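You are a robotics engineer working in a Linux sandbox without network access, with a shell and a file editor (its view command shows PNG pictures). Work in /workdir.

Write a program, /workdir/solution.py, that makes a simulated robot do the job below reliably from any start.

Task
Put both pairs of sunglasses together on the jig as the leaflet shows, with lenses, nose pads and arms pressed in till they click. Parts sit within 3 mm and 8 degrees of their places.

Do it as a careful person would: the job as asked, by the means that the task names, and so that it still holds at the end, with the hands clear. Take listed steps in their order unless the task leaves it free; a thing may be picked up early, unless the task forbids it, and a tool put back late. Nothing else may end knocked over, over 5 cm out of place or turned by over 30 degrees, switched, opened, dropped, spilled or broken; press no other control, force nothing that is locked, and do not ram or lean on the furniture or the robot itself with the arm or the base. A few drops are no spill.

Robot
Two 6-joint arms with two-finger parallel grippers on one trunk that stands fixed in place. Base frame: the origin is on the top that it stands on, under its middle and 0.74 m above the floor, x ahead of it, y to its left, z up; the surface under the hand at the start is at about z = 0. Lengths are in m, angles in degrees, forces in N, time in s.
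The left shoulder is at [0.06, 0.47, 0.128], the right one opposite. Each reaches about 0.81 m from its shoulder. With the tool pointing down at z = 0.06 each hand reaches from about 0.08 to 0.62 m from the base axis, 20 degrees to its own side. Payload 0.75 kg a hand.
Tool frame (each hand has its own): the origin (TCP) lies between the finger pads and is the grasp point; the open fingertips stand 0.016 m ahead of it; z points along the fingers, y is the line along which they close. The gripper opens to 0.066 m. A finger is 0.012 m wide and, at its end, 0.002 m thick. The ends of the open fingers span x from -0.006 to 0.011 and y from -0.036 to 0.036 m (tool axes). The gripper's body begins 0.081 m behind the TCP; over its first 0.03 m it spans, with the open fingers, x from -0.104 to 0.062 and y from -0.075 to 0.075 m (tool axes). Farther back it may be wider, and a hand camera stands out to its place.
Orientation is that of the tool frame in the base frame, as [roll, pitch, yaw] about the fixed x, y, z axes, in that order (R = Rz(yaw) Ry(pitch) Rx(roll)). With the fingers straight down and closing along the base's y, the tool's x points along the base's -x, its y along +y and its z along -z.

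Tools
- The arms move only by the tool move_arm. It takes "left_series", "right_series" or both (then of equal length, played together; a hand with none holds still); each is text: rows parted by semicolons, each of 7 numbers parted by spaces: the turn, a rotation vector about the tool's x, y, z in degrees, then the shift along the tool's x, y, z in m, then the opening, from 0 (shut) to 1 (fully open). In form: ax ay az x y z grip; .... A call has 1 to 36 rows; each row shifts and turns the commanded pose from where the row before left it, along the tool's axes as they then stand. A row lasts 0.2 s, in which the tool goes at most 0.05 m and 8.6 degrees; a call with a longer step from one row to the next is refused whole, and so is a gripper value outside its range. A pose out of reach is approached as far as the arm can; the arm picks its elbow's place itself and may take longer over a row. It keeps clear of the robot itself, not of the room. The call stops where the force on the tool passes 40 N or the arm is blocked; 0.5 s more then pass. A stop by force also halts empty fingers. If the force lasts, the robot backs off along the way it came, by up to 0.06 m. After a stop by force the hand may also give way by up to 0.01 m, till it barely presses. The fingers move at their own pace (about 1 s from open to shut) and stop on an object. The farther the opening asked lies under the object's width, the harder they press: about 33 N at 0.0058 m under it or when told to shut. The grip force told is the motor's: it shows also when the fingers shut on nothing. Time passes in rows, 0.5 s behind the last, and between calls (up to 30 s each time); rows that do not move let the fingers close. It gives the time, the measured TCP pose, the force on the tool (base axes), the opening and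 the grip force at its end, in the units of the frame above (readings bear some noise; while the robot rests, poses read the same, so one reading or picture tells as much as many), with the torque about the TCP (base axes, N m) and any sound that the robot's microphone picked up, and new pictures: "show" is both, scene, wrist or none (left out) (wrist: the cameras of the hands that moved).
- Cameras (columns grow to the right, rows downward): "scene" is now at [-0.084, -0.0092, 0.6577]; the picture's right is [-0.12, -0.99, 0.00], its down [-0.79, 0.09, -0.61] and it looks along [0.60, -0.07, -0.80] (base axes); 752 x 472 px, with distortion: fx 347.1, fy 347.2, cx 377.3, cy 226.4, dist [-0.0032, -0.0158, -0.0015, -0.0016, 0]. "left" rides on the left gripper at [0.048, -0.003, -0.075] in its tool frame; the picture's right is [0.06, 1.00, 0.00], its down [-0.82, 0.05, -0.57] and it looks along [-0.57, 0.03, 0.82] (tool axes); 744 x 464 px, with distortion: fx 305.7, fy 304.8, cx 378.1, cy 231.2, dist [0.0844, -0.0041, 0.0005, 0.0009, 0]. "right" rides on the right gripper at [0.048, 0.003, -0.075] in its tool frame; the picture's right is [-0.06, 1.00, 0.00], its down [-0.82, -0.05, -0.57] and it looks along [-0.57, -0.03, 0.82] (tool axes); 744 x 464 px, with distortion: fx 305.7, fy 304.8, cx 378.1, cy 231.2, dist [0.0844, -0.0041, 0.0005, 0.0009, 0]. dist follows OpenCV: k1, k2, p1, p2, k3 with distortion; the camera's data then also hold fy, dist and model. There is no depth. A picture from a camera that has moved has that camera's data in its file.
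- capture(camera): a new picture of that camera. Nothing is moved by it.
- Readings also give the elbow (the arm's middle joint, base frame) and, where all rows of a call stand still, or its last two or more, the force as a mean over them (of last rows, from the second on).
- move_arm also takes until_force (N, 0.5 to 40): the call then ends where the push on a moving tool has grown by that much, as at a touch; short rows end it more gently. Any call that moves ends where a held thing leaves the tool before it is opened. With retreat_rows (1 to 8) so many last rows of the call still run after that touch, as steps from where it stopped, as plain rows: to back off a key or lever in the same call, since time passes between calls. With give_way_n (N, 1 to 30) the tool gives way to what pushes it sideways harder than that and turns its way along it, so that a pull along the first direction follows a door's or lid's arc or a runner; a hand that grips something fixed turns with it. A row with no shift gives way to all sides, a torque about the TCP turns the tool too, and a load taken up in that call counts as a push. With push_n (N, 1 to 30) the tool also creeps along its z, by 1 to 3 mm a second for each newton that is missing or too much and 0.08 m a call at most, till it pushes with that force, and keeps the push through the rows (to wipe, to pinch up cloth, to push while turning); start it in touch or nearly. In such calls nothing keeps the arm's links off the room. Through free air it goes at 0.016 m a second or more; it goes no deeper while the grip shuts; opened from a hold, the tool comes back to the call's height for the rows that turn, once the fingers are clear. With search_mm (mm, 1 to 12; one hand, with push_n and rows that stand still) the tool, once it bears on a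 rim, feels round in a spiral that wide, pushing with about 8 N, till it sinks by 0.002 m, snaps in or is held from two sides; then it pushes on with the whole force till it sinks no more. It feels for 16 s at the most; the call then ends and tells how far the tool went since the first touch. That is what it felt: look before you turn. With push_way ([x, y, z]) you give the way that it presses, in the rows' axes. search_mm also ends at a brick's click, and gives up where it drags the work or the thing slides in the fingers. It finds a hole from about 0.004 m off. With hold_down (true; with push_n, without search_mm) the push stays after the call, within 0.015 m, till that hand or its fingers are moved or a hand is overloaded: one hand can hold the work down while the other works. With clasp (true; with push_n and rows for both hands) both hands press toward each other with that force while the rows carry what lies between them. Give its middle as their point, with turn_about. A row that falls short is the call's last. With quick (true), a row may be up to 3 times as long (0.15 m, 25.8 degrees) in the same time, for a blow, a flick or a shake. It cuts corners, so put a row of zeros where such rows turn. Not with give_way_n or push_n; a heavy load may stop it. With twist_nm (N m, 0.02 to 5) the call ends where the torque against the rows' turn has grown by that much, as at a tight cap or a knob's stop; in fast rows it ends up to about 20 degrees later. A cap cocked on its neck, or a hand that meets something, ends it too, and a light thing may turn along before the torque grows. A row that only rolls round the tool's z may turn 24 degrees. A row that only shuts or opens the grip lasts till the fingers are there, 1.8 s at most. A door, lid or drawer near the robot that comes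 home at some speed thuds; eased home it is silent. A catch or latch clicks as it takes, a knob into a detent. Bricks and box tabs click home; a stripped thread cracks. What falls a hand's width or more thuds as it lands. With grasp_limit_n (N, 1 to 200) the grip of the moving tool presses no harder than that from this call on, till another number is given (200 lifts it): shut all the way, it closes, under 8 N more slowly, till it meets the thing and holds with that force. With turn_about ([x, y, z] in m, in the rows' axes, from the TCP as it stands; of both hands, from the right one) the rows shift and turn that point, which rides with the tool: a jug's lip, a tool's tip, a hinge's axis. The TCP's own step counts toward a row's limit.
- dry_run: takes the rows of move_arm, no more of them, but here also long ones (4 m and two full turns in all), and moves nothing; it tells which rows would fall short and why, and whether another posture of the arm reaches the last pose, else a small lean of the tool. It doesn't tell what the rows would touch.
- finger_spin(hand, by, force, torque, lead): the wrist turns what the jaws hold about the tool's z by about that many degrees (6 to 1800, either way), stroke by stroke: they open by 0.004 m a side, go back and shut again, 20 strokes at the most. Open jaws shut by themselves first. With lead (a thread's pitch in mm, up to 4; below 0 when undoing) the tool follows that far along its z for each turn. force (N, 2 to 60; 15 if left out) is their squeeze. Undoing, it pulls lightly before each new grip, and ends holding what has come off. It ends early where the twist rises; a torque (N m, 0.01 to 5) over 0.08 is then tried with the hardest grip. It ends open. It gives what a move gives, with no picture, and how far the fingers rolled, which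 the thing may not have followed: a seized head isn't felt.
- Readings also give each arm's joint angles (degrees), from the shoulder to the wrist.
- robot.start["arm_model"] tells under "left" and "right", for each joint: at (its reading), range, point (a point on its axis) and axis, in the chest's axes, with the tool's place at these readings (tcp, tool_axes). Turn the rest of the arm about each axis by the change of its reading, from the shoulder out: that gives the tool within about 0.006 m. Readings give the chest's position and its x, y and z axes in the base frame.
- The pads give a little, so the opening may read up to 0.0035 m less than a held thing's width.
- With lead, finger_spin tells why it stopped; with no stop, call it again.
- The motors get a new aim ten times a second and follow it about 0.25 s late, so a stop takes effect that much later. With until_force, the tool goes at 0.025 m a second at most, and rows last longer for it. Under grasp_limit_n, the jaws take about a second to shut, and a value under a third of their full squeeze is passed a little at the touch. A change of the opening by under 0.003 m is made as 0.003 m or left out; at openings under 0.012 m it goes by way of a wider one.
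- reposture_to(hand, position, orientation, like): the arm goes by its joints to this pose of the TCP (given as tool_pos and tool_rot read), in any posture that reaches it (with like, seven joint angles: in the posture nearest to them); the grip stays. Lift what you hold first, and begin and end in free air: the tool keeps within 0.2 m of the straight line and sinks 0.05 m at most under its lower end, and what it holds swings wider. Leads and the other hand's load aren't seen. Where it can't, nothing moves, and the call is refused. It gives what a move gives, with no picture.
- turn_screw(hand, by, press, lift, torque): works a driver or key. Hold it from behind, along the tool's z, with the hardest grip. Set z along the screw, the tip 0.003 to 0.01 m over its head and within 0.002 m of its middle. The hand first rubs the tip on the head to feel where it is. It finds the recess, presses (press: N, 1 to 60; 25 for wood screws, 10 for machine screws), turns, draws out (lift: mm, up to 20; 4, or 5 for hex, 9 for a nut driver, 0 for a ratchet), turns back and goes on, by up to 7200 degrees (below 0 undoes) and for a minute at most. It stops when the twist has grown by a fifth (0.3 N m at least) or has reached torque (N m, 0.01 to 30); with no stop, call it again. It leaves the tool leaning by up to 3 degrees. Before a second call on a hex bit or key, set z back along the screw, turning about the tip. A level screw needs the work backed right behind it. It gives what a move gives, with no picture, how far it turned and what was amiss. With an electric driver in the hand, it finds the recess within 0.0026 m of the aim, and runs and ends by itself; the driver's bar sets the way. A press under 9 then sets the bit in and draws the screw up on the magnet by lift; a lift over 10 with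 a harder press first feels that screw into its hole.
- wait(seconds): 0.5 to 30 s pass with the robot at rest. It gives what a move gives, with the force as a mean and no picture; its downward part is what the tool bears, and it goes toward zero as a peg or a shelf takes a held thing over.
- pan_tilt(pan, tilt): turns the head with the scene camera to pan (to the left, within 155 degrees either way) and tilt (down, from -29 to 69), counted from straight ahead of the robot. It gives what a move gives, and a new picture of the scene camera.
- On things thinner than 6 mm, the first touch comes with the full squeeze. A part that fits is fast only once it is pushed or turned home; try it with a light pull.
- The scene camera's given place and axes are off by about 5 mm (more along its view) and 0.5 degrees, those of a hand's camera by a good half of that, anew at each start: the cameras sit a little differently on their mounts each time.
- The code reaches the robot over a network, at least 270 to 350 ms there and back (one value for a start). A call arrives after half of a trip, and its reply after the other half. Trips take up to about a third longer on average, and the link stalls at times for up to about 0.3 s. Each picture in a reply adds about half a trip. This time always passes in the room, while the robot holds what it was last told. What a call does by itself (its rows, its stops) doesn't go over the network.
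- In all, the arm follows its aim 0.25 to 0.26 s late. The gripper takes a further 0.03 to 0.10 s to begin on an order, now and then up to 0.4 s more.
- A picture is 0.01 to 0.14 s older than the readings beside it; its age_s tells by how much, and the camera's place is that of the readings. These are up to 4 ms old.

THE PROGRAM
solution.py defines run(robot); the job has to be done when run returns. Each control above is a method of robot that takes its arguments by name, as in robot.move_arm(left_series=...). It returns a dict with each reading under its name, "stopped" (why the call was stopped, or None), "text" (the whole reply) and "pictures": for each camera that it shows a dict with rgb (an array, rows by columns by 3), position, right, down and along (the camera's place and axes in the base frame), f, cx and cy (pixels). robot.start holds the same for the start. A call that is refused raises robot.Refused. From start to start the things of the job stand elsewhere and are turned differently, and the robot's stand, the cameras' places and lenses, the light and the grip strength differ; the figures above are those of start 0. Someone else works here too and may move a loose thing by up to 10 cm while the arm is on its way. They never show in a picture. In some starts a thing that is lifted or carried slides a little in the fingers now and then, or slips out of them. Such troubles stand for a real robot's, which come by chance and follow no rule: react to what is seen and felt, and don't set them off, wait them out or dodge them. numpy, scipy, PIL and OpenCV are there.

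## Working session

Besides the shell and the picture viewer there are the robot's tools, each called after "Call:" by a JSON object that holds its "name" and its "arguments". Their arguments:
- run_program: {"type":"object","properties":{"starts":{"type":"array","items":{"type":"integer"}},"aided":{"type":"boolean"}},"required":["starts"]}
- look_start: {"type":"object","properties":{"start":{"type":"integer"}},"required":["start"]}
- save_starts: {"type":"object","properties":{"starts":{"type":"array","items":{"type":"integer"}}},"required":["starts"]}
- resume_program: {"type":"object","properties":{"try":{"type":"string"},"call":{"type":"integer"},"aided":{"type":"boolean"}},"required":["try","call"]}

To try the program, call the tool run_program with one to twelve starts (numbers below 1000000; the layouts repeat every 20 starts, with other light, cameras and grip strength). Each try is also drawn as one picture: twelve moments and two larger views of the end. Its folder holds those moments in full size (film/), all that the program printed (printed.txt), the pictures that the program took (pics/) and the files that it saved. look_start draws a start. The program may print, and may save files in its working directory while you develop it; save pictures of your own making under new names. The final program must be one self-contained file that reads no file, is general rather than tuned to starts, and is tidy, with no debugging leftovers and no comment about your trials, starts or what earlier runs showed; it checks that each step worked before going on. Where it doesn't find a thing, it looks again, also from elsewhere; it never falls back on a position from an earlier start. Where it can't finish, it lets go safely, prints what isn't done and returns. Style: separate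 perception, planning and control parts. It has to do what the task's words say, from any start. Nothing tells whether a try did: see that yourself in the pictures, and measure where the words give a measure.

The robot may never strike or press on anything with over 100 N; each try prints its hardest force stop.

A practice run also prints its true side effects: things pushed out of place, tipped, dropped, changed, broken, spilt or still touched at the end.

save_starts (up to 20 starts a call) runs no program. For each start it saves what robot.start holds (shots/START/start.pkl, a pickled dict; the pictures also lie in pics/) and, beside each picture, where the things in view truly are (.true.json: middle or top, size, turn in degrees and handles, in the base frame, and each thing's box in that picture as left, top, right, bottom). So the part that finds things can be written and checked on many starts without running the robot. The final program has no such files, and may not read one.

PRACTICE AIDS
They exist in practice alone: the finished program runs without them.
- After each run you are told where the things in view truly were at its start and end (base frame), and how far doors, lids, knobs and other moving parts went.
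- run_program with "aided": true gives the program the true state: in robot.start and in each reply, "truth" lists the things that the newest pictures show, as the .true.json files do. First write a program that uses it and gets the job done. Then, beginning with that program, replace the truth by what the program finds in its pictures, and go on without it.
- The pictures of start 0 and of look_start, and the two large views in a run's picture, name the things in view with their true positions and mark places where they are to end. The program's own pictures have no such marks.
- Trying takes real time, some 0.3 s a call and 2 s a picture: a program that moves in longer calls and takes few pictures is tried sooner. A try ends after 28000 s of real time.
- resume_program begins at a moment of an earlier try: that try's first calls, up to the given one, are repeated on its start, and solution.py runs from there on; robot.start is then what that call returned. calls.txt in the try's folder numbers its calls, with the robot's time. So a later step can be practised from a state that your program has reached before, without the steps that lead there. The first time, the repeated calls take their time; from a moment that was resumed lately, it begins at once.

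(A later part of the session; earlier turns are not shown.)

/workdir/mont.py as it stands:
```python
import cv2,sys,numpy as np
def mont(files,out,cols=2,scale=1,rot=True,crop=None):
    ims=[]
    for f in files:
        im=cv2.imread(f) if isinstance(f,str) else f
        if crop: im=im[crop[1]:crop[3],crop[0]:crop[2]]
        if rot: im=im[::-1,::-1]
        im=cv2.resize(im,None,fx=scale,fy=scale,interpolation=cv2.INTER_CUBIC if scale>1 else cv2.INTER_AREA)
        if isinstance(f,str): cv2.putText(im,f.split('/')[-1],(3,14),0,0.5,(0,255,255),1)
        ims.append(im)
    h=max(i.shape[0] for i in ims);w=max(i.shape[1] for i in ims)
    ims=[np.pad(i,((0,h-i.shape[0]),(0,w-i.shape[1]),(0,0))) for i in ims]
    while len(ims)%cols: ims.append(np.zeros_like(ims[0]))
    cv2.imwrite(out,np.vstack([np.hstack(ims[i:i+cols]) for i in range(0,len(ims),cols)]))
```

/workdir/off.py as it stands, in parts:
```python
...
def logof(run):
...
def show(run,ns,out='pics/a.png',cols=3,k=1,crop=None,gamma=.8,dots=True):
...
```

Call:
{"name": "run_program", "arguments": {"starts": [244,245,246,247,248,249,250,251,252,253,254,255]}}

```text
start 244: the program ran to its end; ended at 1845 s after 907 calls; force stops 0; side effects: none; picture: runs/057_start244/film.png
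truly, at the start (base frame, m): tortoiseshell sunglasses front middle [0.104, 0.225, 0.026], turned -89.0 degrees; coral sunglasses front middle [0.258, -0.427, 0.026], turned -86.0 degrees; green lens middle [0.166, 0.276, 0.023], turned -89.0 degrees; green lens middle [0.167, 0.176, 0.023], turned -89.0 degrees; orange nose pad middle [0.166, 0.226, 0.025], turned -89.0 degrees; tortoiseshell sunglasses arm middle [0.21, 0.261, 0.08], turned -89.0 degrees; tortoiseshell sunglasses arm middle [0.211, 0.191, 0.08], turned -89.0 degrees; blue lens middle [0.317, -0.373, 0.023], turned -86.0 degrees; blue lens middle [0.325, -0.472, 0.023], turned -86.0 degrees; white nose pad middle [0.32, -0.422, 0.025], turned -86.0 degrees; coral sunglasses arm middle [0.362, -0.384, 0.08], turned -86.0 degrees; coral sunglasses arm middle [0.367, -0.454, 0.08], turned -86.0 degrees; leaflet middle [0.469, -0.03, 0.133], turned -78.0 degrees; tortoiseshell parts board middle [0.159, 0.226, 0.022], turned -89.0 degrees; sunglasses jig middle [0.2, -0.1, 0.018], turned -90.0 degrees; succulent middle [0.5, 0.4, 0.053], turned -75.0 degrees
truly, at the end (base frame, m): tortoiseshell sunglasses front middle [0.199, -0.015, 0.036], turned -91.0 degrees; coral sunglasses front middle [0.2, -0.186, 0.036], turned -91.0 degrees; green lens middle [0.2, 0.019, 0.034], turned 77.0 degrees; green lens middle [0.199, -0.048, 0.034], turned 101.0 degrees; orange nose pad middle [0.205, -0.015, 0.041], turned -91.0 degrees; tortoiseshell sunglasses arm middle [0.202, 0.051, 0.103], turned -90.0 degrees; tortoiseshell sunglasses arm middle [0.2, -0.08, 0.103], turned -91.0 degrees; blue lens middle [0.201, -0.152, 0.034], turned 76.0 degrees; blue lens middle [0.199, -0.219, 0.034], turned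 131.0 degrees; white nose pad middle [0.205, -0.186, 0.041], turned -91.0 degrees; coral sunglasses arm middle [0.203, -0.12, 0.103], turned -90.0 degrees; coral sunglasses arm middle [0.2, -0.252, 0.103], turned -89.0 degrees; coral parts board middle [0.312, -0.423, 0.022], turned -86.0 degrees; succulent middle [0.5, 0.4, 0.053], turned -75.0 degrees; tortoiseshell parts board middle [0.157, 0.227, 0.022], turned -88.0 degrees; camera middle [0.51, -0.57, 0.044], turned -75.0 degrees
Both pairs are put together.

start 245: the program ran to its end; ended at 1523 s after 735 calls; force stops 0; side effects: none; picture: runs/057_start245/film.png
truly, at the start (base frame, m): tortoiseshell sunglasses front middle [0.311, 0.253, 0.026], turned -72.0 degrees; coral sunglasses front middle [0.21, -0.344, 0.026], turned -99.0 degrees; green lens middle [0.355, 0.321, 0.023], turned -72.0 degrees; green lens middle [0.386, 0.226, 0.023], turned -72.0 degrees; orange nose pad middle [0.37, 0.273, 0.025], turned -72.0 degrees; tortoiseshell sunglasses arm middle [0.402, 0.32, 0.08], turned -72.0 degrees; tortoiseshell sunglasses arm middle [0.424, 0.254, 0.08], turned -72.0 degrees; blue lens middle [0.28, -0.304, 0.023], turned -99.0 degrees; blue lens middle [0.264, -0.403, 0.023], turned -99.0 degrees; white nose pad middle [0.271, -0.354, 0.025], turned -99.0 degrees; coral sunglasses arm middle [0.321, -0.326, 0.08], turned -99.0 degrees; coral sunglasses arm middle [0.31, -0.395, 0.08], turned -99.0 degrees; sunglasses jig middle [0.35, -0.05, 0.018], turned -90.0 degrees; tortoiseshell parts board middle [0.363, 0.271, 0.022], turned -72.0 degrees; leaflet middle [0.596, -0.147, 0.133], turned -93.0 degrees; coral parts board middle [0.264, -0.352, 0.022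], turned -99.0 degrees
truly, at the end (base frame, m): tortoiseshell sunglasses front middle [0.35, 0.034, 0.036], turned -91.0 degrees; coral sunglasses front middle [0.35, -0.135, 0.036], turned -91.0 degrees; green lens middle [0.35, 0.068, 0.034], turned 77.0 degrees; green lens middle [0.349, 0.001, 0.034], turned 102.0 degrees; orange nose pad middle [0.355, 0.034, 0.041], turned -91.0 degrees; tortoiseshell sunglasses arm middle [0.352, 0.1, 0.103], turned -91.0 degrees; tortoiseshell sunglasses arm middle [0.35, -0.031, 0.103], turned -91.0 degrees; blue lens middle [0.351, -0.101, 0.034], turned 74.0 degrees; blue lens middle [0.349, -0.168, 0.034], turned 132.0 degrees; white nose pad middle [0.356, -0.135, 0.041], turned -92.0 degrees; coral sunglasses arm middle [0.353, -0.069, 0.103], turned -91.0 degrees; coral sunglasses arm middle [0.35, -0.201, 0.103], turned -90.0 degrees; coral parts board middle [0.263, -0.354, 0.022], turned -100.0 degrees; tortoiseshell parts board middle [0.363, 0.272, 0.022], turned -71.0 degrees; succulent middle [0.65, 0.45, 0.053], turned -75.0 degrees
Both pairs are put together.

start 246: the program ran to its end; ended at 1396 s after 671 calls; force stops 0; side effects: none; picture: runs/057_start246/film.png
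truly, at the start (base frame, m): tortoiseshell sunglasses front middle [0.31, 0.257, 0.026], turned -98.0 degrees; coral sunglasses front middle [0.321, -0.46, 0.026], turned -66.0 degrees; green lens middle [0.38, 0.297, 0.023], turned -98.0 degrees; green lens middle [0.365, 0.198, 0.023], turned -98.0 degrees; orange nose pad middle [0.372, 0.248, 0.025], turned -98.0 degrees; tortoiseshell sunglasses arm middle [0.421, 0.276, 0.08], turned -98.0 degrees; tortoiseshell sunglasses arm middle [0.411, 0.206, 0.08], turned -98.0 degrees; blue lens middle [0.358, -0.389, 0.023], turned -66.0 degrees; blue lens middle [0.399, -0.48, 0.023], turned -66.0 degrees; white nose pad middle [0.378, -0.434, 0.025], turned -66.0 degrees; coral sunglasses arm middle [0.405, -0.384, 0.08], turned -66.0 degrees; coral sunglasses arm middle [0.433, -0.448, 0.08], turned -66.0 degrees; sunglasses jig middle [0.35, -0.1, 0.018], turned -90.0 degrees; tortoiseshell parts board middle [0.365, 0.249, 0.022], turned -98.0 degrees; leaflet middle [0.635, 0.019, 0.133], turned -84.0 degrees; coral parts board middle [0.371, -0.438, 0.022], turned -66.0 degrees
truly, at the end (base frame, m): tortoiseshell sunglasses front middle [0.35, -0.014, 0.036], turned -91.0 degrees; coral sunglasses front middle [0.35, -0.185, 0.036], turned -92.0 degrees; green lens middle [0.351, 0.019, 0.034], turned -133.0 degrees; green lens middle [0.349, -0.048, 0.034], turned 101.0 degrees; orange nose pad middle [0.355, -0.014, 0.041], turned -92.0 degrees; tortoiseshell sunglasses arm middle [0.353, 0.051, 0.103], turned -89.0 degrees; tortoiseshell sunglasses arm middle [0.35, -0.08, 0.103], turned -91.0 degrees; blue lens middle [0.351, -0.152, 0.034], turned 75.0 degrees; blue lens middle [0.349, -0.219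, 0.034], turned 131.0 degrees; white nose pad middle [0.355, -0.185, 0.041], turned -92.0 degrees; coral sunglasses arm middle [0.353, -0.12, 0.103], turned -91.0 degrees; coral sunglasses arm middle [0.35, -0.251, 0.103], turned -91.0 degrees; coral parts board middle [0.37, -0.437, 0.022], turned -65.0 degrees; tortoiseshell parts board middle [0.365, 0.248, 0.022], turned -99.0 degrees; sunglasses jig middle [0.35, -0.1, 0.018], turned -90.0 degrees; succulent middle [0.65, 0.4, 0.053], turned -75.0 degrees
Both pairs are put together.

start 247: the program ran to its end; ended at 1441 s after 689 calls; force stops 0; side effects: none; picture: runs/057_start247/film.png
truly, at the start (base frame, m): tortoiseshell sunglasses front middle [0.177, 0.285, 0.026], turned -72.0 degrees; coral sunglasses front middle [0.22, -0.312, 0.026], turned -73.0 degrees; green lens middle [0.221, 0.352, 0.023], turned -72.0 degrees; green lens middle [0.252, 0.257, 0.023], turned -72.0 degrees; orange nose pad middle [0.236, 0.305, 0.025], turned -72.0 degrees; tortoiseshell sunglasses arm middle [0.268, 0.352, 0.08], turned -72.0 degrees; tortoiseshell sunglasses arm middle [0.289, 0.285, 0.08], turned -72.0 degrees; blue lens middle [0.265, -0.246, 0.023], turned -73.0 degrees; blue lens middle [0.295, -0.341, 0.023], turned -73.0 degrees; white nose pad middle [0.279, -0.294, 0.025], turned -73.0 degrees; coral sunglasses arm middle [0.312, -0.247, 0.08], turned -73.0 degrees; coral sunglasses arm middle [0.333, -0.314, 0.08], turned -73.0 degrees; sunglasses jig middle [0.35, 0.0, 0.018], turned -90.0 degrees; tortoiseshell parts board middle [0.229, 0.302, 0.022], turned -72.0 degrees; coral parts board middle [0.272, -0.296, 0.022], turned -73.0 degrees; leaflet middle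 [0.633, 0.084, 0.133], turned -91.0 degrees
truly, at the end (base frame, m): tortoiseshell sunglasses front middle [0.35, 0.086, 0.036], turned -89.0 degrees; coral sunglasses front middle [0.35, -0.086, 0.036], turned -90.0 degrees; green lens middle [0.35, 0.119, 0.034], turned 79.0 degrees; green lens middle [0.35, 0.052, 0.034], turned 103.0 degrees; orange nose pad middle [0.355, 0.086, 0.041], turned -90.0 degrees; tortoiseshell sunglasses arm middle [0.351, 0.151, 0.103], turned -90.0 degrees; tortoiseshell sunglasses arm middle [0.352, 0.02, 0.103], turned -90.0 degrees; blue lens middle [0.35, -0.052, 0.034], turned 78.0 degrees; blue lens middle [0.35, -0.119, 0.034], turned 133.0 degrees; white nose pad middle [0.355, -0.086, 0.041], turned -90.0 degrees; coral sunglasses arm middle [0.351, -0.02, 0.103], turned -89.0 degrees; coral sunglasses arm middle [0.352, -0.152, 0.103], turned -88.0 degrees; coral parts board middle [0.271, -0.296, 0.022], turned -72.0 degrees; tortoiseshell parts board middle [0.231, 0.303, 0.022], turned -72.0 degrees; succulent middle [0.65, 0.5, 0.053], turned -75.0 degrees
Both pairs are put together.

start 248: the program ran to its end; ended at 1506 s after 751 calls; force stops 0; side effects: none; picture: runs/057_start248/film.png
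truly, at the start (base frame, m): tortoiseshell sunglasses front middle [0.34, 0.211, 0.026], turned -52.0 degrees; coral sunglasses front middle [0.208, -0.409, 0.026], turned -97.0 degrees; green lens middle [0.359, 0.289, 0.023], turned -52.0 degrees; green lens middle [0.421, 0.211, 0.023], turned -52.0 degrees; orange nose pad middle [0.39, 0.25, 0.025], turned -52.0 degrees; tortoiseshell sunglasses arm middle [0.403, 0.305, 0.08], turned -52.0 degrees; tortoiseshell sunglasses arm middle [0.446, 0.249, 0.08], turned -52.0 degrees; blue lens middle [0.276, -0.367, 0.023], turned -97.0 degrees; blue lens middle [0.264, -0.466, 0.023], turned -97.0 degrees; white nose pad middle [0.27, -0.417, 0.025], turned -97.0 degrees; coral sunglasses arm middle [0.318, -0.387, 0.08], turned -97.0 degrees; coral sunglasses arm middle [0.31, -0.457, 0.08], turned -97.0 degrees; sunglasses jig middle [0.35, -0.1, 0.018], turned -90.0 degrees; leaflet middle [0.543, -0.132, 0.133], turned -91.0 degrees; tortoiseshell parts board middle [0.384, 0.245, 0.022], turned -52.0 degrees; coral parts board middle [0.262, -0.416, 0.022], turned -97.0 degrees
truly, at the end (base frame, m): tortoiseshell sunglasses front middle [0.35, -0.015, 0.036], turned -89.0 degrees; coral sunglasses front middle [0.35, -0.185, 0.036], turned -90.0 degrees; green lens middle [0.35, 0.018, 0.034], turned -119.0 degrees; green lens middle [0.351, -0.048, 0.034], turned 104.0 degrees; orange nose pad middle [0.356, -0.015, 0.041], turned -89.0 degrees; tortoiseshell sunglasses arm middle [0.35, 0.051, 0.103], turned -90.0 degrees; tortoiseshell sunglasses arm middle [0.353, -0.08, 0.103], turned -90.0 degrees; blue lens middle [0.35, -0.151, 0.034], turned 78.0 degrees; blue lens middle [0.35, -0.218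, 0.034], turned 131.0 degrees; white nose pad middle [0.356, -0.185, 0.041], turned -91.0 degrees; coral sunglasses arm middle [0.352, -0.119, 0.103], turned -90.0 degrees; coral sunglasses arm middle [0.352, -0.25, 0.103], turned -90.0 degrees; coral parts board middle [0.262, -0.417, 0.022], turned -98.0 degrees; tortoiseshell parts board middle [0.382, 0.246, 0.022], turned -51.0 degrees; sunglasses jig middle [0.35, -0.1, 0.018], turned -90.0 degrees; leaflet middle [0.543, -0.132, 0.133], turned -91.0 degrees
Both pairs are put together.

start 249: the program ran to its end; ended at 1312 s after 640 calls; force stops 0; side effects: none; picture: runs/057_start249/film.png
truly, at the start (base frame, m): tortoiseshell sunglasses front middle [0.132, 0.188, 0.026], turned -88.0 degrees; coral sunglasses front middle [0.27, -0.431, 0.026], turned -70.0 degrees; green lens middle [0.194, 0.24, 0.023], turned -88.0 degrees; green lens middle [0.197, 0.14, 0.023], turned -88.0 degrees; orange nose pad middle [0.195, 0.19, 0.025], turned -88.0 degrees; tortoiseshell sunglasses arm middle [0.238, 0.227, 0.08], turned -88.0 degrees; tortoiseshell sunglasses arm middle [0.241, 0.157, 0.08], turned -88.0 degrees; blue lens middle [0.312, -0.362, 0.023], turned -70.0 degrees; blue lens middle [0.347, -0.456, 0.023], turned -70.0 degrees; white nose pad middle [0.329, -0.409, 0.025], turned -70.0 degrees; coral sunglasses arm middle [0.359, -0.361, 0.08], turned -70.0 degrees; coral sunglasses arm middle [0.383, -0.427, 0.08], turned -70.0 degrees; sunglasses jig middle [0.3, -0.1, 0.018], turned -90.0 degrees; tortoiseshell parts board middle [0.187, 0.19, 0.022], turned -88.0 degrees; leaflet middle [0.588, -0.098, 0.133], turned -96.0 degrees; coral parts board middle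 [0.322, -0.412, 0.022], turned -70.0 degrees
truly, at the end (base frame, m): tortoiseshell sunglasses front middle [0.3, -0.014, 0.036], turned -91.0 degrees; coral sunglasses front middle [0.3, -0.185, 0.036], turned -92.0 degrees; green lens middle [0.3, 0.019, 0.034], turned 74.0 degrees; green lens middle [0.3, -0.048, 0.034], turned 102.0 degrees; orange nose pad middle [0.305, -0.014, 0.041], turned -91.0 degrees; tortoiseshell sunglasses arm middle [0.302, 0.051, 0.103], turned -90.0 degrees; tortoiseshell sunglasses arm middle [0.301, -0.08, 0.103], turned -91.0 degrees; blue lens middle [0.301, -0.152, 0.034], turned 75.0 degrees; blue lens middle [0.299, -0.219, 0.034], turned 131.0 degrees; white nose pad middle [0.305, -0.185, 0.041], turned -92.0 degrees; coral sunglasses arm middle [0.303, -0.12, 0.103], turned -90.0 degrees; coral sunglasses arm middle [0.3, -0.251, 0.103], turned -89.0 degrees; coral parts board middle [0.32, -0.412, 0.022], turned -70.0 degrees; tortoiseshell parts board middle [0.186, 0.193, 0.022], turned -87.0 degrees; succulent middle [0.6, 0.4, 0.053], turned -75.0 degrees; sunglasses jig middle [0.3, -0.1, 0.018], turned -90.0 degrees
Both pairs are put together.

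start 250: the program ran to its end; ended at 1570 s after 780 calls; force stops 0; side effects: none; picture: runs/057_start250/film.png
truly, at the start (base frame, m): tortoiseshell sunglasses front middle [0.334, 0.317, 0.026], turned -101.0 degrees; coral sunglasses front middle [0.232, -0.345, 0.026], turned -72.0 degrees; green lens middle [0.405, 0.354, 0.023], turned -101.0 degrees; green lens middle [0.387, 0.256, 0.023], turned -101.0 degrees; orange nose pad middle [0.395, 0.305, 0.025], turned -101.0 degrees; tortoiseshell sunglasses arm middle [0.446, 0.331, 0.08], turned -101.0 degrees; tortoiseshell sunglasses arm middle [0.433, 0.262, 0.08], turned -101.0 degrees; blue lens middle [0.277, -0.279, 0.023], turned -72.0 degrees; blue lens middle [0.308, -0.374, 0.023], turned -72.0 degrees; white nose pad middle [0.292, -0.326, 0.025], turned -72.0 degrees; coral sunglasses arm middle [0.324, -0.28, 0.08], turned -72.0 degrees; coral sunglasses arm middle [0.345, -0.346, 0.08], turned -72.0 degrees; sunglasses jig middle [0.35, 0.0, 0.018], turned -90.0 degrees; coral parts board middle [0.285, -0.329, 0.022], turned -72.0 degrees; tortoiseshell parts board middle [0.388, 0.306, 0.022], turned -101.0 degrees; leaflet middle [0.63, 0.106, 0.133], turned -88.0 degrees
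truly, at the end (base frame, m): tortoiseshell sunglasses front middle [0.35, 0.085, 0.036], turned -89.0 degrees; coral sunglasses front middle [0.35, -0.084, 0.036], turned -91.0 degrees; green lens middle [0.349, 0.118, 0.034], turned 78.0 degrees; green lens middle [0.35, 0.051, 0.034], turned 104.0 degrees; orange nose pad middle [0.355, 0.085, 0.041], turned -89.0 degrees; tortoiseshell sunglasses arm middle [0.35, 0.151, 0.103], turned -90.0 degrees; tortoiseshell sunglasses arm middle [0.352, 0.019, 0.103], turned -89.0 degrees; blue lens middle [0.35, -0.051, 0.034], turned 77.0 degrees; blue lens middle [0.35, -0.118, 0.034], turned 132.0 degrees; white nose pad middle [0.355, -0.084, 0.041], turned -91.0 degrees; coral sunglasses arm middle [0.352, -0.019, 0.103], turned -90.0 degrees; coral sunglasses arm middle [0.351, -0.15, 0.103], turned -88.0 degrees; coral parts board middle [0.287, -0.328, 0.022], turned -72.0 degrees; tortoiseshell parts board middle [0.387, 0.308, 0.022], turned -100.0 degrees; succulent middle [0.65, 0.5, 0.053], turned -75.0 degrees
Both pairs are put together.

start 251: the program ran to its end; ended at 1525 s after 716 calls; force stops 0; side effects: none; picture: runs/057_start251/film.png
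truly, at the start (base frame, m): tortoiseshell sunglasses front middle [0.31, 0.445, 0.026], turned -122.0 degrees; coral sunglasses front middle [0.173, -0.23, 0.026], turned -79.0 degrees; green lens middle [0.39, 0.455, 0.023], turned -122.0 degrees; green lens middle [0.337, 0.37, 0.023], turned -122.0 degrees; orange nose pad middle [0.363, 0.413, 0.025], turned -122.0 degrees; tortoiseshell sunglasses arm middle [0.419, 0.419, 0.08], turned -122.0 degrees; tortoiseshell sunglasses arm middle [0.382, 0.359, 0.08], turned -122.0 degrees; blue lens middle [0.225, -0.169, 0.023], turned -79.0 degrees; blue lens middle [0.245, -0.267, 0.023], turned -79.0 degrees; white nose pad middle [0.235, -0.218, 0.025], turned -79.0 degrees; coral sunglasses arm middle [0.271, -0.175, 0.08], turned -79.0 degrees; coral sunglasses arm middle [0.285, -0.243, 0.08], turned -79.0 degrees; tortoiseshell parts board middle [0.357, 0.417, 0.022], turned -122.0 degrees; camera middle [0.66, -0.37, 0.044], turned -75.0 degrees; coral parts board middle [0.227, -0.219, 0.022], turned -79.0 degrees; succulent middle [0.65, 0.6, 0.053], turned -75.0 degrees
truly, at the end (base frame, m): tortoiseshell sunglasses front middle [0.35, 0.186, 0.036], turned -90.0 degrees; coral sunglasses front middle [0.35, 0.015, 0.036], turned -89.0 degrees; green lens middle [0.35, 0.22, 0.034], turned 78.0 degrees; green lens middle [0.35, 0.153, 0.034], turned 103.0 degrees; orange nose pad middle [0.355, 0.186, 0.041], turned -90.0 degrees; tortoiseshell sunglasses arm middle [0.351, 0.252, 0.103], turned -91.0 degrees; tortoiseshell sunglasses arm middle [0.352, 0.121, 0.103], turned -90.0 degrees; blue lens middle [0.35, 0.048, 0.034], turned 79.0 degrees; blue lens middle [0.351, -0.019, 0.034],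 turned 133.0 degrees; white nose pad middle [0.356, 0.015, 0.041], turned -88.0 degrees; coral sunglasses arm middle [0.351, 0.08, 0.103], turned -89.0 degrees; coral sunglasses arm middle [0.353, -0.051, 0.103], turned -87.0 degrees; tortoiseshell parts board middle [0.356, 0.416, 0.022], turned -122.0 degrees; coral parts board middle [0.228, -0.223, 0.022], turned -80.0 degrees; sunglasses jig middle [0.35, 0.1, 0.018], turned -90.0 degrees
Both pairs are put together.

start 252: the program ran to its end; ended at 1544 s after 744 calls; force stops 0; side effects: none; picture: runs/057_start252/film.png
truly, at the start (base frame, m): tortoiseshell sunglasses front middle [0.199, 0.218, 0.026], turned -67.0 degrees; coral sunglasses front middle [0.23, -0.448, 0.026], turned -65.0 degrees; green lens middle [0.238, 0.289, 0.023], turned -67.0 degrees; green lens middle [0.277, 0.197, 0.023], turned -67.0 degrees; orange nose pad middle [0.257, 0.243, 0.025], turned -67.0 degrees; tortoiseshell sunglasses arm middle [0.284, 0.292, 0.08], turned -67.0 degrees; tortoiseshell sunglasses arm middle [0.312, 0.228, 0.08], turned -67.0 degrees; blue lens middle [0.266, -0.376, 0.023], turned -65.0 degrees; blue lens middle [0.308, -0.467, 0.023], turned -65.0 degrees; white nose pad middle [0.286, -0.422, 0.025], turned -65.0 degrees; coral sunglasses arm middle [0.312, -0.371, 0.08], turned -65.0 degrees; coral sunglasses arm middle [0.342, -0.435, 0.08], turned -65.0 degrees; sunglasses jig middle [0.25, -0.1, 0.018], turned -90.0 degrees; tortoiseshell parts board middle [0.25, 0.24, 0.022], turned -67.0 degrees; leaflet middle [0.548, -0.035, 0.133], turned -88.0 degrees; coral parts board middle [0.28, -0.425, 0.022], turned -65.0 degrees
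truly, at the end (base frame, m): tortoiseshell sunglasses front middle [0.25, -0.014, 0.036], turned -90.0 degrees; coral sunglasses front middle [0.25, -0.185, 0.036], turned -91.0 degrees; green lens middle [0.25, 0.02, 0.034], turned 89.0 degrees; green lens middle [0.25, -0.047, 0.034], turned 101.0 degrees; orange nose pad middle [0.255, -0.014, 0.041], turned -91.0 degrees; tortoiseshell sunglasses arm middle [0.252, 0.052, 0.103], turned -91.0 degrees; tortoiseshell sunglasses arm middle [0.251, -0.079, 0.103], turned -92.0 degrees; blue lens middle [0.251, -0.151, 0.034], turned 77.0 degrees; blue lens middle [0.249, -0.218, 0.034], turned 131.0 degrees; white nose pad middle [0.255, -0.185, 0.041], turned -91.0 degrees; coral sunglasses arm middle [0.253, -0.12, 0.103], turned -90.0 degrees; coral sunglasses arm middle [0.25, -0.251, 0.103], turned -90.0 degrees; coral parts board middle [0.279, -0.427, 0.022], turned -65.0 degrees; tortoiseshell parts board middle [0.25, 0.241, 0.022], turned -66.0 degrees; succulent middle [0.55, 0.4, 0.053], turned -75.0 degrees; camera middle [0.56, -0.57, 0.044], turned -75.0 degrees
Both pairs are put together.

start 253: the program ran to its end; ended at 1574 s after 755 calls; force stops 0; side effects: none; picture: runs/057_start253/film.png
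truly, at the start (base frame, m): tortoiseshell sunglasses front middle [0.264, 0.336, 0.026], turned -115.0 degrees; coral sunglasses front middle [0.214, -0.323, 0.026], turned -107.0 degrees; green lens middle [0.342, 0.355, 0.023], turned -115.0 degrees; green lens middle [0.3, 0.264, 0.023], turned -115.0 degrees; orange nose pad middle [0.321, 0.31, 0.025], turned -115.0 degrees; tortoiseshell sunglasses arm middle [0.376, 0.323, 0.08], turned -115.0 degrees; tortoiseshell sunglasses arm middle [0.346, 0.259, 0.08], turned -115.0 degrees; blue lens middle [0.289, -0.293, 0.023], turned -107.0 degrees; blue lens middle [0.26, -0.389, 0.023], turned -107.0 degrees; white nose pad middle [0.274, -0.341, 0.025], turned -107.0 degrees; coral sunglasses arm middle [0.327, -0.32, 0.08], turned -107.0 degrees; coral sunglasses arm middle [0.307, -0.387, 0.08], turned -107.0 degrees; tortoiseshell parts board middle [0.314, 0.313, 0.022], turned -115.0 degrees; coral parts board middle [0.267, -0.339, 0.022], turned -107.0 degrees; camera middle [0.66, -0.47, 0.044], turned -75.0 degrees; sunglasses jig middle [0.35, 0.0, 0.018], turned -90.0 degrees
truly, at the end (base frame, m): tortoiseshell sunglasses front middle [0.35, 0.086, 0.036], turned -88.0 degrees; coral sunglasses front middle [0.35, -0.086, 0.036], turned -91.0 degrees; green lens middle [0.349, 0.119, 0.034], turned 79.0 degrees; green lens middle [0.351, 0.052, 0.034], turned 103.0 degrees; orange nose pad middle [0.355, 0.086, 0.041], turned -88.0 degrees; tortoiseshell sunglasses arm middle [0.35, 0.151, 0.103], turned -89.0 degrees; tortoiseshell sunglasses arm middle [0.353, 0.02, 0.103], turned -88.0 degrees; blue lens middle [0.35, -0.052, 0.034], turned 76.0 degrees; blue lens middle [0.349, -0.119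, 0.034], turned 132.0 degrees; white nose pad middle [0.355, -0.086, 0.041], turned -90.0 degrees; coral sunglasses arm middle [0.352, -0.02, 0.103], turned -90.0 degrees; coral sunglasses arm middle [0.35, -0.151, 0.103], turned -90.0 degrees; coral parts board middle [0.268, -0.341, 0.022], turned -107.0 degrees; tortoiseshell parts board middle [0.312, 0.314, 0.022], turned -115.0 degrees; succulent middle [0.65, 0.5, 0.053], turned -75.0 degrees
Both pairs are put together.

start 254: the program ran to its end; ended at 1688 s after 895 calls; force stops 0; side effects: none; picture: runs/057_start254/film.png
truly, at the start (base frame, m): tortoiseshell sunglasses front middle [0.22, 0.2, 0.026], turned -87.0 degrees; coral sunglasses front middle [0.205, -0.429, 0.026], turned -98.0 degrees; green lens middle [0.28, 0.254, 0.023], turned -87.0 degrees; green lens middle [0.286, 0.154, 0.023], turned -87.0 degrees; orange nose pad middle [0.282, 0.204, 0.025], turned -87.0 degrees; tortoiseshell sunglasses arm middle [0.325, 0.241, 0.08], turned -87.0 degrees; tortoiseshell sunglasses arm middle [0.329, 0.171, 0.08], turned -87.0 degrees; blue lens middle [0.275, -0.388, 0.023], turned -98.0 degrees; blue lens middle [0.26, -0.487, 0.023], turned -98.0 degrees; white nose pad middle [0.267, -0.438, 0.025], turned -98.0 degrees; coral sunglasses arm middle [0.316, -0.41, 0.08], turned -98.0 degrees; coral sunglasses arm middle [0.306, -0.479, 0.08], turned -98.0 degrees; tortoiseshell parts board middle [0.275, 0.204, 0.022], turned -87.0 degrees; sunglasses jig middle [0.35, -0.1, 0.018], turned -90.0 degrees; leaflet middle [0.569, -0.207, 0.133], turned -92.0 degrees; coral parts board middle [0.26, -0.437, 0.022], turned -98.0 degrees
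truly, at the end (base frame, m): tortoiseshell sunglasses front middle [0.35, -0.016, 0.036], turned -90.0 degrees; coral sunglasses front middle [0.35, -0.185, 0.036], turned -91.0 degrees; green lens middle [0.35, 0.018, 0.034], turned -133.0 degrees; green lens middle [0.351, -0.049, 0.034], turned 95.0 degrees; orange nose pad middle [0.356, -0.016, 0.041], turned -90.0 degrees; tortoiseshell sunglasses arm middle [0.352, 0.05, 0.103], turned -88.0 degrees; tortoiseshell sunglasses arm middle [0.352, -0.081, 0.103], turned -91.0 degrees; blue lens middle [0.351, -0.151, 0.034], turned 76.0 degrees; blue lens middle [0.35, -0.218, 0.034], turned 131.0 degrees; white nose pad middle [0.356, -0.185, 0.041], turned -91.0 degrees; coral sunglasses arm middle [0.353, -0.12, 0.103], turned -90.0 degrees; coral sunglasses arm middle [0.35, -0.251, 0.103], turned -89.0 degrees; coral parts board middle [0.261, -0.438, 0.022], turned -99.0 degrees; tortoiseshell parts board middle [0.273, 0.203, 0.022], turned -87.0 degrees; leaflet middle [0.569, -0.207, 0.133], turned -92.0 degrees; sunglasses jig middle [0.35, -0.1, 0.018], turned -90.0 degrees
Both pairs are put together.

start 255: the program ran to its end; ended at 1560 s after 754 calls; force stops 0; side effects: none; picture: runs/057_start255/film.png
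truly, at the start (base frame, m): tortoiseshell sunglasses front middle [0.144, 0.253, 0.026], turned -80.0 degrees; coral sunglasses front middle [0.202, -0.368, 0.026], turned -78.0 degrees; green lens middle [0.197, 0.314, 0.023], turned -80.0 degrees; green lens middle [0.215, 0.215, 0.023], turned -80.0 degrees; orange nose pad middle [0.206, 0.264, 0.025], turned -80.0 degrees; tortoiseshell sunglasses arm middle [0.244, 0.307, 0.08], turned -80.0 degrees; tortoiseshell sunglasses arm middle [0.256, 0.238, 0.08], turned -80.0 degrees; blue lens middle [0.252, -0.306, 0.023], turned -78.0 degrees; blue lens middle [0.274, -0.404, 0.023], turned -78.0 degrees; white nose pad middle [0.263, -0.355, 0.025], turned -78.0 degrees; coral sunglasses arm middle [0.299, -0.311, 0.08], turned -78.0 degrees; coral sunglasses arm middle [0.314, -0.38, 0.08], turned -78.0 degrees; sunglasses jig middle [0.3, -0.05, 0.018], turned -90.0 degrees; tortoiseshell parts board middle [0.199, 0.263, 0.022], turned -80.0 degrees; leaflet middle [0.588, 0.009, 0.133], turned -91.0 degrees; coral parts board middle [0.255, -0.357, 0.022], turned -78.0 degrees
truly, at the end (base frame, m): tortoiseshell sunglasses front middle [0.3, 0.036, 0.036], turned -89.0 degrees; coral sunglasses front middle [0.299, -0.135, 0.036], turned -91.0 degrees; green lens middle [0.3, 0.069, 0.034], turned 78.0 degrees; green lens middle [0.301, 0.002, 0.034], turned 104.0 degrees; orange nose pad middle [0.305, 0.036, 0.041], turned -89.0 degrees; tortoiseshell sunglasses arm middle [0.301, 0.102, 0.103], turned -89.0 degrees; tortoiseshell sunglasses arm middle [0.303, -0.03, 0.103], turned -89.0 degrees; blue lens middle [0.3, -0.101, 0.034], turned 77.0 degrees; blue lens middle [0.299, -0.168, 0.034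], turned 130.0 degrees; white nose pad middle [0.305, -0.135, 0.041], turned -91.0 degrees; coral sunglasses arm middle [0.302, -0.069, 0.103], turned -90.0 degrees; coral sunglasses arm middle [0.3, -0.201, 0.103], turned -88.0 degrees; coral parts board middle [0.251, -0.356, 0.022], turned -77.0 degrees; tortoiseshell parts board middle [0.198, 0.264, 0.022], turned -79.0 degrees; succulent middle [0.6, 0.45, 0.053], turned -75.0 degrees; camera middle [0.61, -0.52, 0.044], turned -75.0 degrees
Both pairs are put together.
```

```bash
cd /workdir && python rep.py 057 330 | sed 's/ <astray>//g' | grep -v "@[0-9]* \(S([0-9.,]*) \)*\(o([-0-9.,]*) \)*\(laid \)\?\(snap \)\?mounted$"; grep -h "^   seat " runs/057*/dev.txt | awk '{print $2}' | sort -rn | head -8 | tr '\n' ' '; grep -c "heard: snap" runs/057*/dev.txt | cut -d: -f2 | tr '\n' ' '; grep -h "^!!" runs/05[67]*/dev.txt | grep -v "heard: snap" | cut -c1-250
```

```text
runs/057_start244
   t-front@4 laid loose laid mounted
   t-front@948 <reseat> loose <there is no way to a pose> mounted
runs/057_start245
runs/057_start246
runs/057_start247
runs/057_start248
runs/057_start249
runs/057_start250
   t-front@4 !71.5 stopped in row 6 (left hand): the held thing left the tool; the commanded pose is  <the held thing left the tool; the comman> loose laid loose laid mounted
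runs/057_start251
runs/057_start252
runs/057_start253
   c-lens@783 laid laid snap mounted
runs/057_start254
   t-front@4 laid loose laid mounted
   c-front@9 !910.4 stopped in row 1 (right hand): the held thing left the tool; the commanded pose i <the held thing left the tool; the comman> loose laid mounted
runs/057_start255
5.5 3.0 2.5 2.2 1.8 1.8 1.4 1.4 10 10 10 10 10 10 10 10 10 10 10 10 !! 61.8 stopped in row 6 (left hand): the held thing left the tool; the commanded pose is now the measured one []
!! 71.5 stopped in row 6 (left hand): the held thing left the tool; the commanded pose is now the measured one []
!! 910.4 stopped in row 1 (right hand): the held thing left the tool; the commanded pose is now the measured one []
```

```bash
cd /workdir && awk '/^== tortoiseshell front/{c++} c==2' runs/057_start244/dev.txt | cut -c1-150; python - <<'E'
from off import *
L=logof('057_start244');n=[e['n'] for e in L if e['name']=='seat'][-4:];print(n)
show('057_start244',n+[n[-1]-1,n[-1]-2][:0],'pics/a.png',cols=2,k=1.5)
E
```

```text
== tortoiseshell front [0. 0. 0.] 948.5
  154 jig    0.57 511 [-3.63  0.33  0.63 -0.67  0.05 -0.3 ]
  155 jig    0.57 567 [-1.49  0.05  0.8  -0.02 -0.8  -1.52]
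  155 bare   0.76 123 [ 1.19 -0.27 -0.18  0.28 -0.03  1.45]
  155 seat   0.74 296 [-0.1  -0.04  0.32 -0.02 -0.13 -0.61]
   seat 2.5 0.76 0.74
  156 jig    0.57 742 [5.13 1.68 2.31 1.71 1.29 1.63]
  156 bare   0.61 129 [-0.36 -3.24 -0.21  0.63 -0.05  0.67]
  156 seat   0.68 298 [-3.45  0.39 -0.2  -0.08  0.01 -1.05]
   seat 5.5 0.61 0.68
  157 jig    0.61 841 [-0.16 -0.37 -3.11 -1.73 -0.01  0.11]
  157 bare   0.88 156 [ 0.22 -0.11 -0.25  0.06  0.11 -0.06]
  157 seat   0.72 421 [-1.61 -0.02  0.51 -0.21 -0.44 -1.99]
   seat 3.0 0.88 0.72
reseat
   -> loose 1688.3
   margin 0 [  4.44 -65.55  60.05   0.   133.     0.  ]
   way 0.7
   way 0.7
   way 0.7
   way 0.7
   way 0.7
   way 0.7
   way 0.7
   way 0.7
   way 0.7
   way 0.7
   way 0.7
   way 0.7
   way 0.7
   way 0.7
   way 0.7
   way 0.7
   way 0.7
   way 0.7
   way 0.7
   way 0.7
   way 0.7
   way 0.7
   way 0.7
   way 0.7
   way 0.7
   way 0.7
   way 0.7
   way 0.7
   way 0.7
   way 0.7
   way 0.7
   way 0.7
   way 0.7
   way 0.7
   way 0.7
   way 0.7
   way 0.7
   way 0.7
   way 0.7
   way 0.7
tortoiseshell front: there is no way to a pose
   slide [-2.91  0.92 -2.24] [-0.49  0.13  0.27]
   margin 20 [  6.4  -65.55  61.11   0.   141.     0.  ]
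  158 jig    0.69 540 [-0.85 -4.82  8.13  1.05  0.46 -0.45]
  158 loose  0.81 624 [-5.34 -3.96 11.11 -0.41 -1.65 -2.  ]
   slide [ 1.07  1.97 -0.36] [-0.15  0.06  0.01]
  159 loose  0.76 468 [-2.12 -0.51 -1.53  0.15  0.12 -0.36]
   slide [-1.33 -0.13 -2.71] [-0.07  0.01  0.23]
   settle 0 0s [1.34 0.27] -2.71 [ 0.05  0.16 -0.04] [-0.87 -0.18] low 0.3 elbow 58.5
   slide [ 0.3  -0.38 -3.89] [-0.14  0.01  0.46]
   settle 3 9s [-0.65  0.1 ] 1.18 [0.33 0.14 0.34] [-1.   -0.33] low -0.6 elbow 59.7
  160 loose  0.79 362 [-1.   -0.21 -0.29  0.02  1.15 -0.55]
   settle 3 9s [-0.12 -0.51] -0.31 [-0.37  0.47  0.45] [-1.07 -0.27] low -1.5 elbow 59.5
   grip 4.2 [ 0.7   0.48  0.54  0.02 -0.42  0.32] [-0.04  0.41  0.04 -0.06 -0.    0.15]
   slide [ 0.1  -0.53 -1.2 ] [ 0.22 -0.03 -0.19]
  161 held   0.75 355 [ 0.48  0.13  1.08 -0.17  1.    0.81]
   slide [-1.41 -1.2  -1.71] [-0.48  0.26  0.22]
   -> held 1764.9
  162 held   0.74 354 [ 0.12  0.11  0.11  0.1  -0.06 -0.1 ]
  162 jig    0.70 483 [-1.79  1.07  0.85  0.25  0.11  0.66]
   slide [ 0.5   1.12 -1.  ] [-0.06 -0.17 -0.12]
  163 held   0.75 359 [ 0.16  0.11  0.19  0.14  0.05 -0.17]
  163 jig    0.70 309 [-3.91 -0.55 -2.45  0.12  0.46  0.22]
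   slide [ 0.33  0.99 -2.36] [-0.51 -0.08  0.  ]
   settle 1 2s [-0.08  0.6 ] 1.58 [-0.29 -0.1   0.11] [-1.06 -0.5 ] low 1.1 elbow 52.1
  164 jig    0.68 280 [-1.22  0.4   0.22  0.42  0.12  0.38]
   miss [-1.69  1.53] 0.72
   settle 8 21s [ 0.13 -0.37] 1.06 [-0.17  0.01  0.94] [-1.05 -0.18] low -0.3 elbow 52.8
  165 jig    0.68 297 [ 0.22 -0.35 -0.33 -0.11  0.1   0.02]
   miss [ 0.39 -0.62] 1.55
   settle 5 14s [-0.01  0.01] 0.15 [-0.28  0.12  0.96] [-1.03 -0.14] low -1.1 elbow 52.6
  166 jig    0.70 296 [ 0.04 -0.23 -0.17 -0.13  0.01 -0.16]
   miss [ 0.36 -0.26] 0.39
   sink [ 2.89  0.67 -0.27]
   slide [-0.17 -0.34  1.95] [ 0.01  0.1  -0.  ]
  167 jig    0.69 377 [ 1.   -0.21  0.8  -0.15 -0.07  0.08]
   slide [-0.4   0.47  0.98] [-0.12  0.03  0.08]
  168 jig    0.68 695 [ 6.06  3.15 -6.93 -0.72 -1.79 -0.51]
  168 bare   0.88 143 [ 0.4  -0.01 -0.26  0.13  0.    0.01]
  168 seat   0.78 281 [ 0.05  0.18 -0.15  0.04  0.04 -0.54]
   seat 0.7 0.88 0.78
   -> mounted 1836.9
[155, 156, 157, 168]
```

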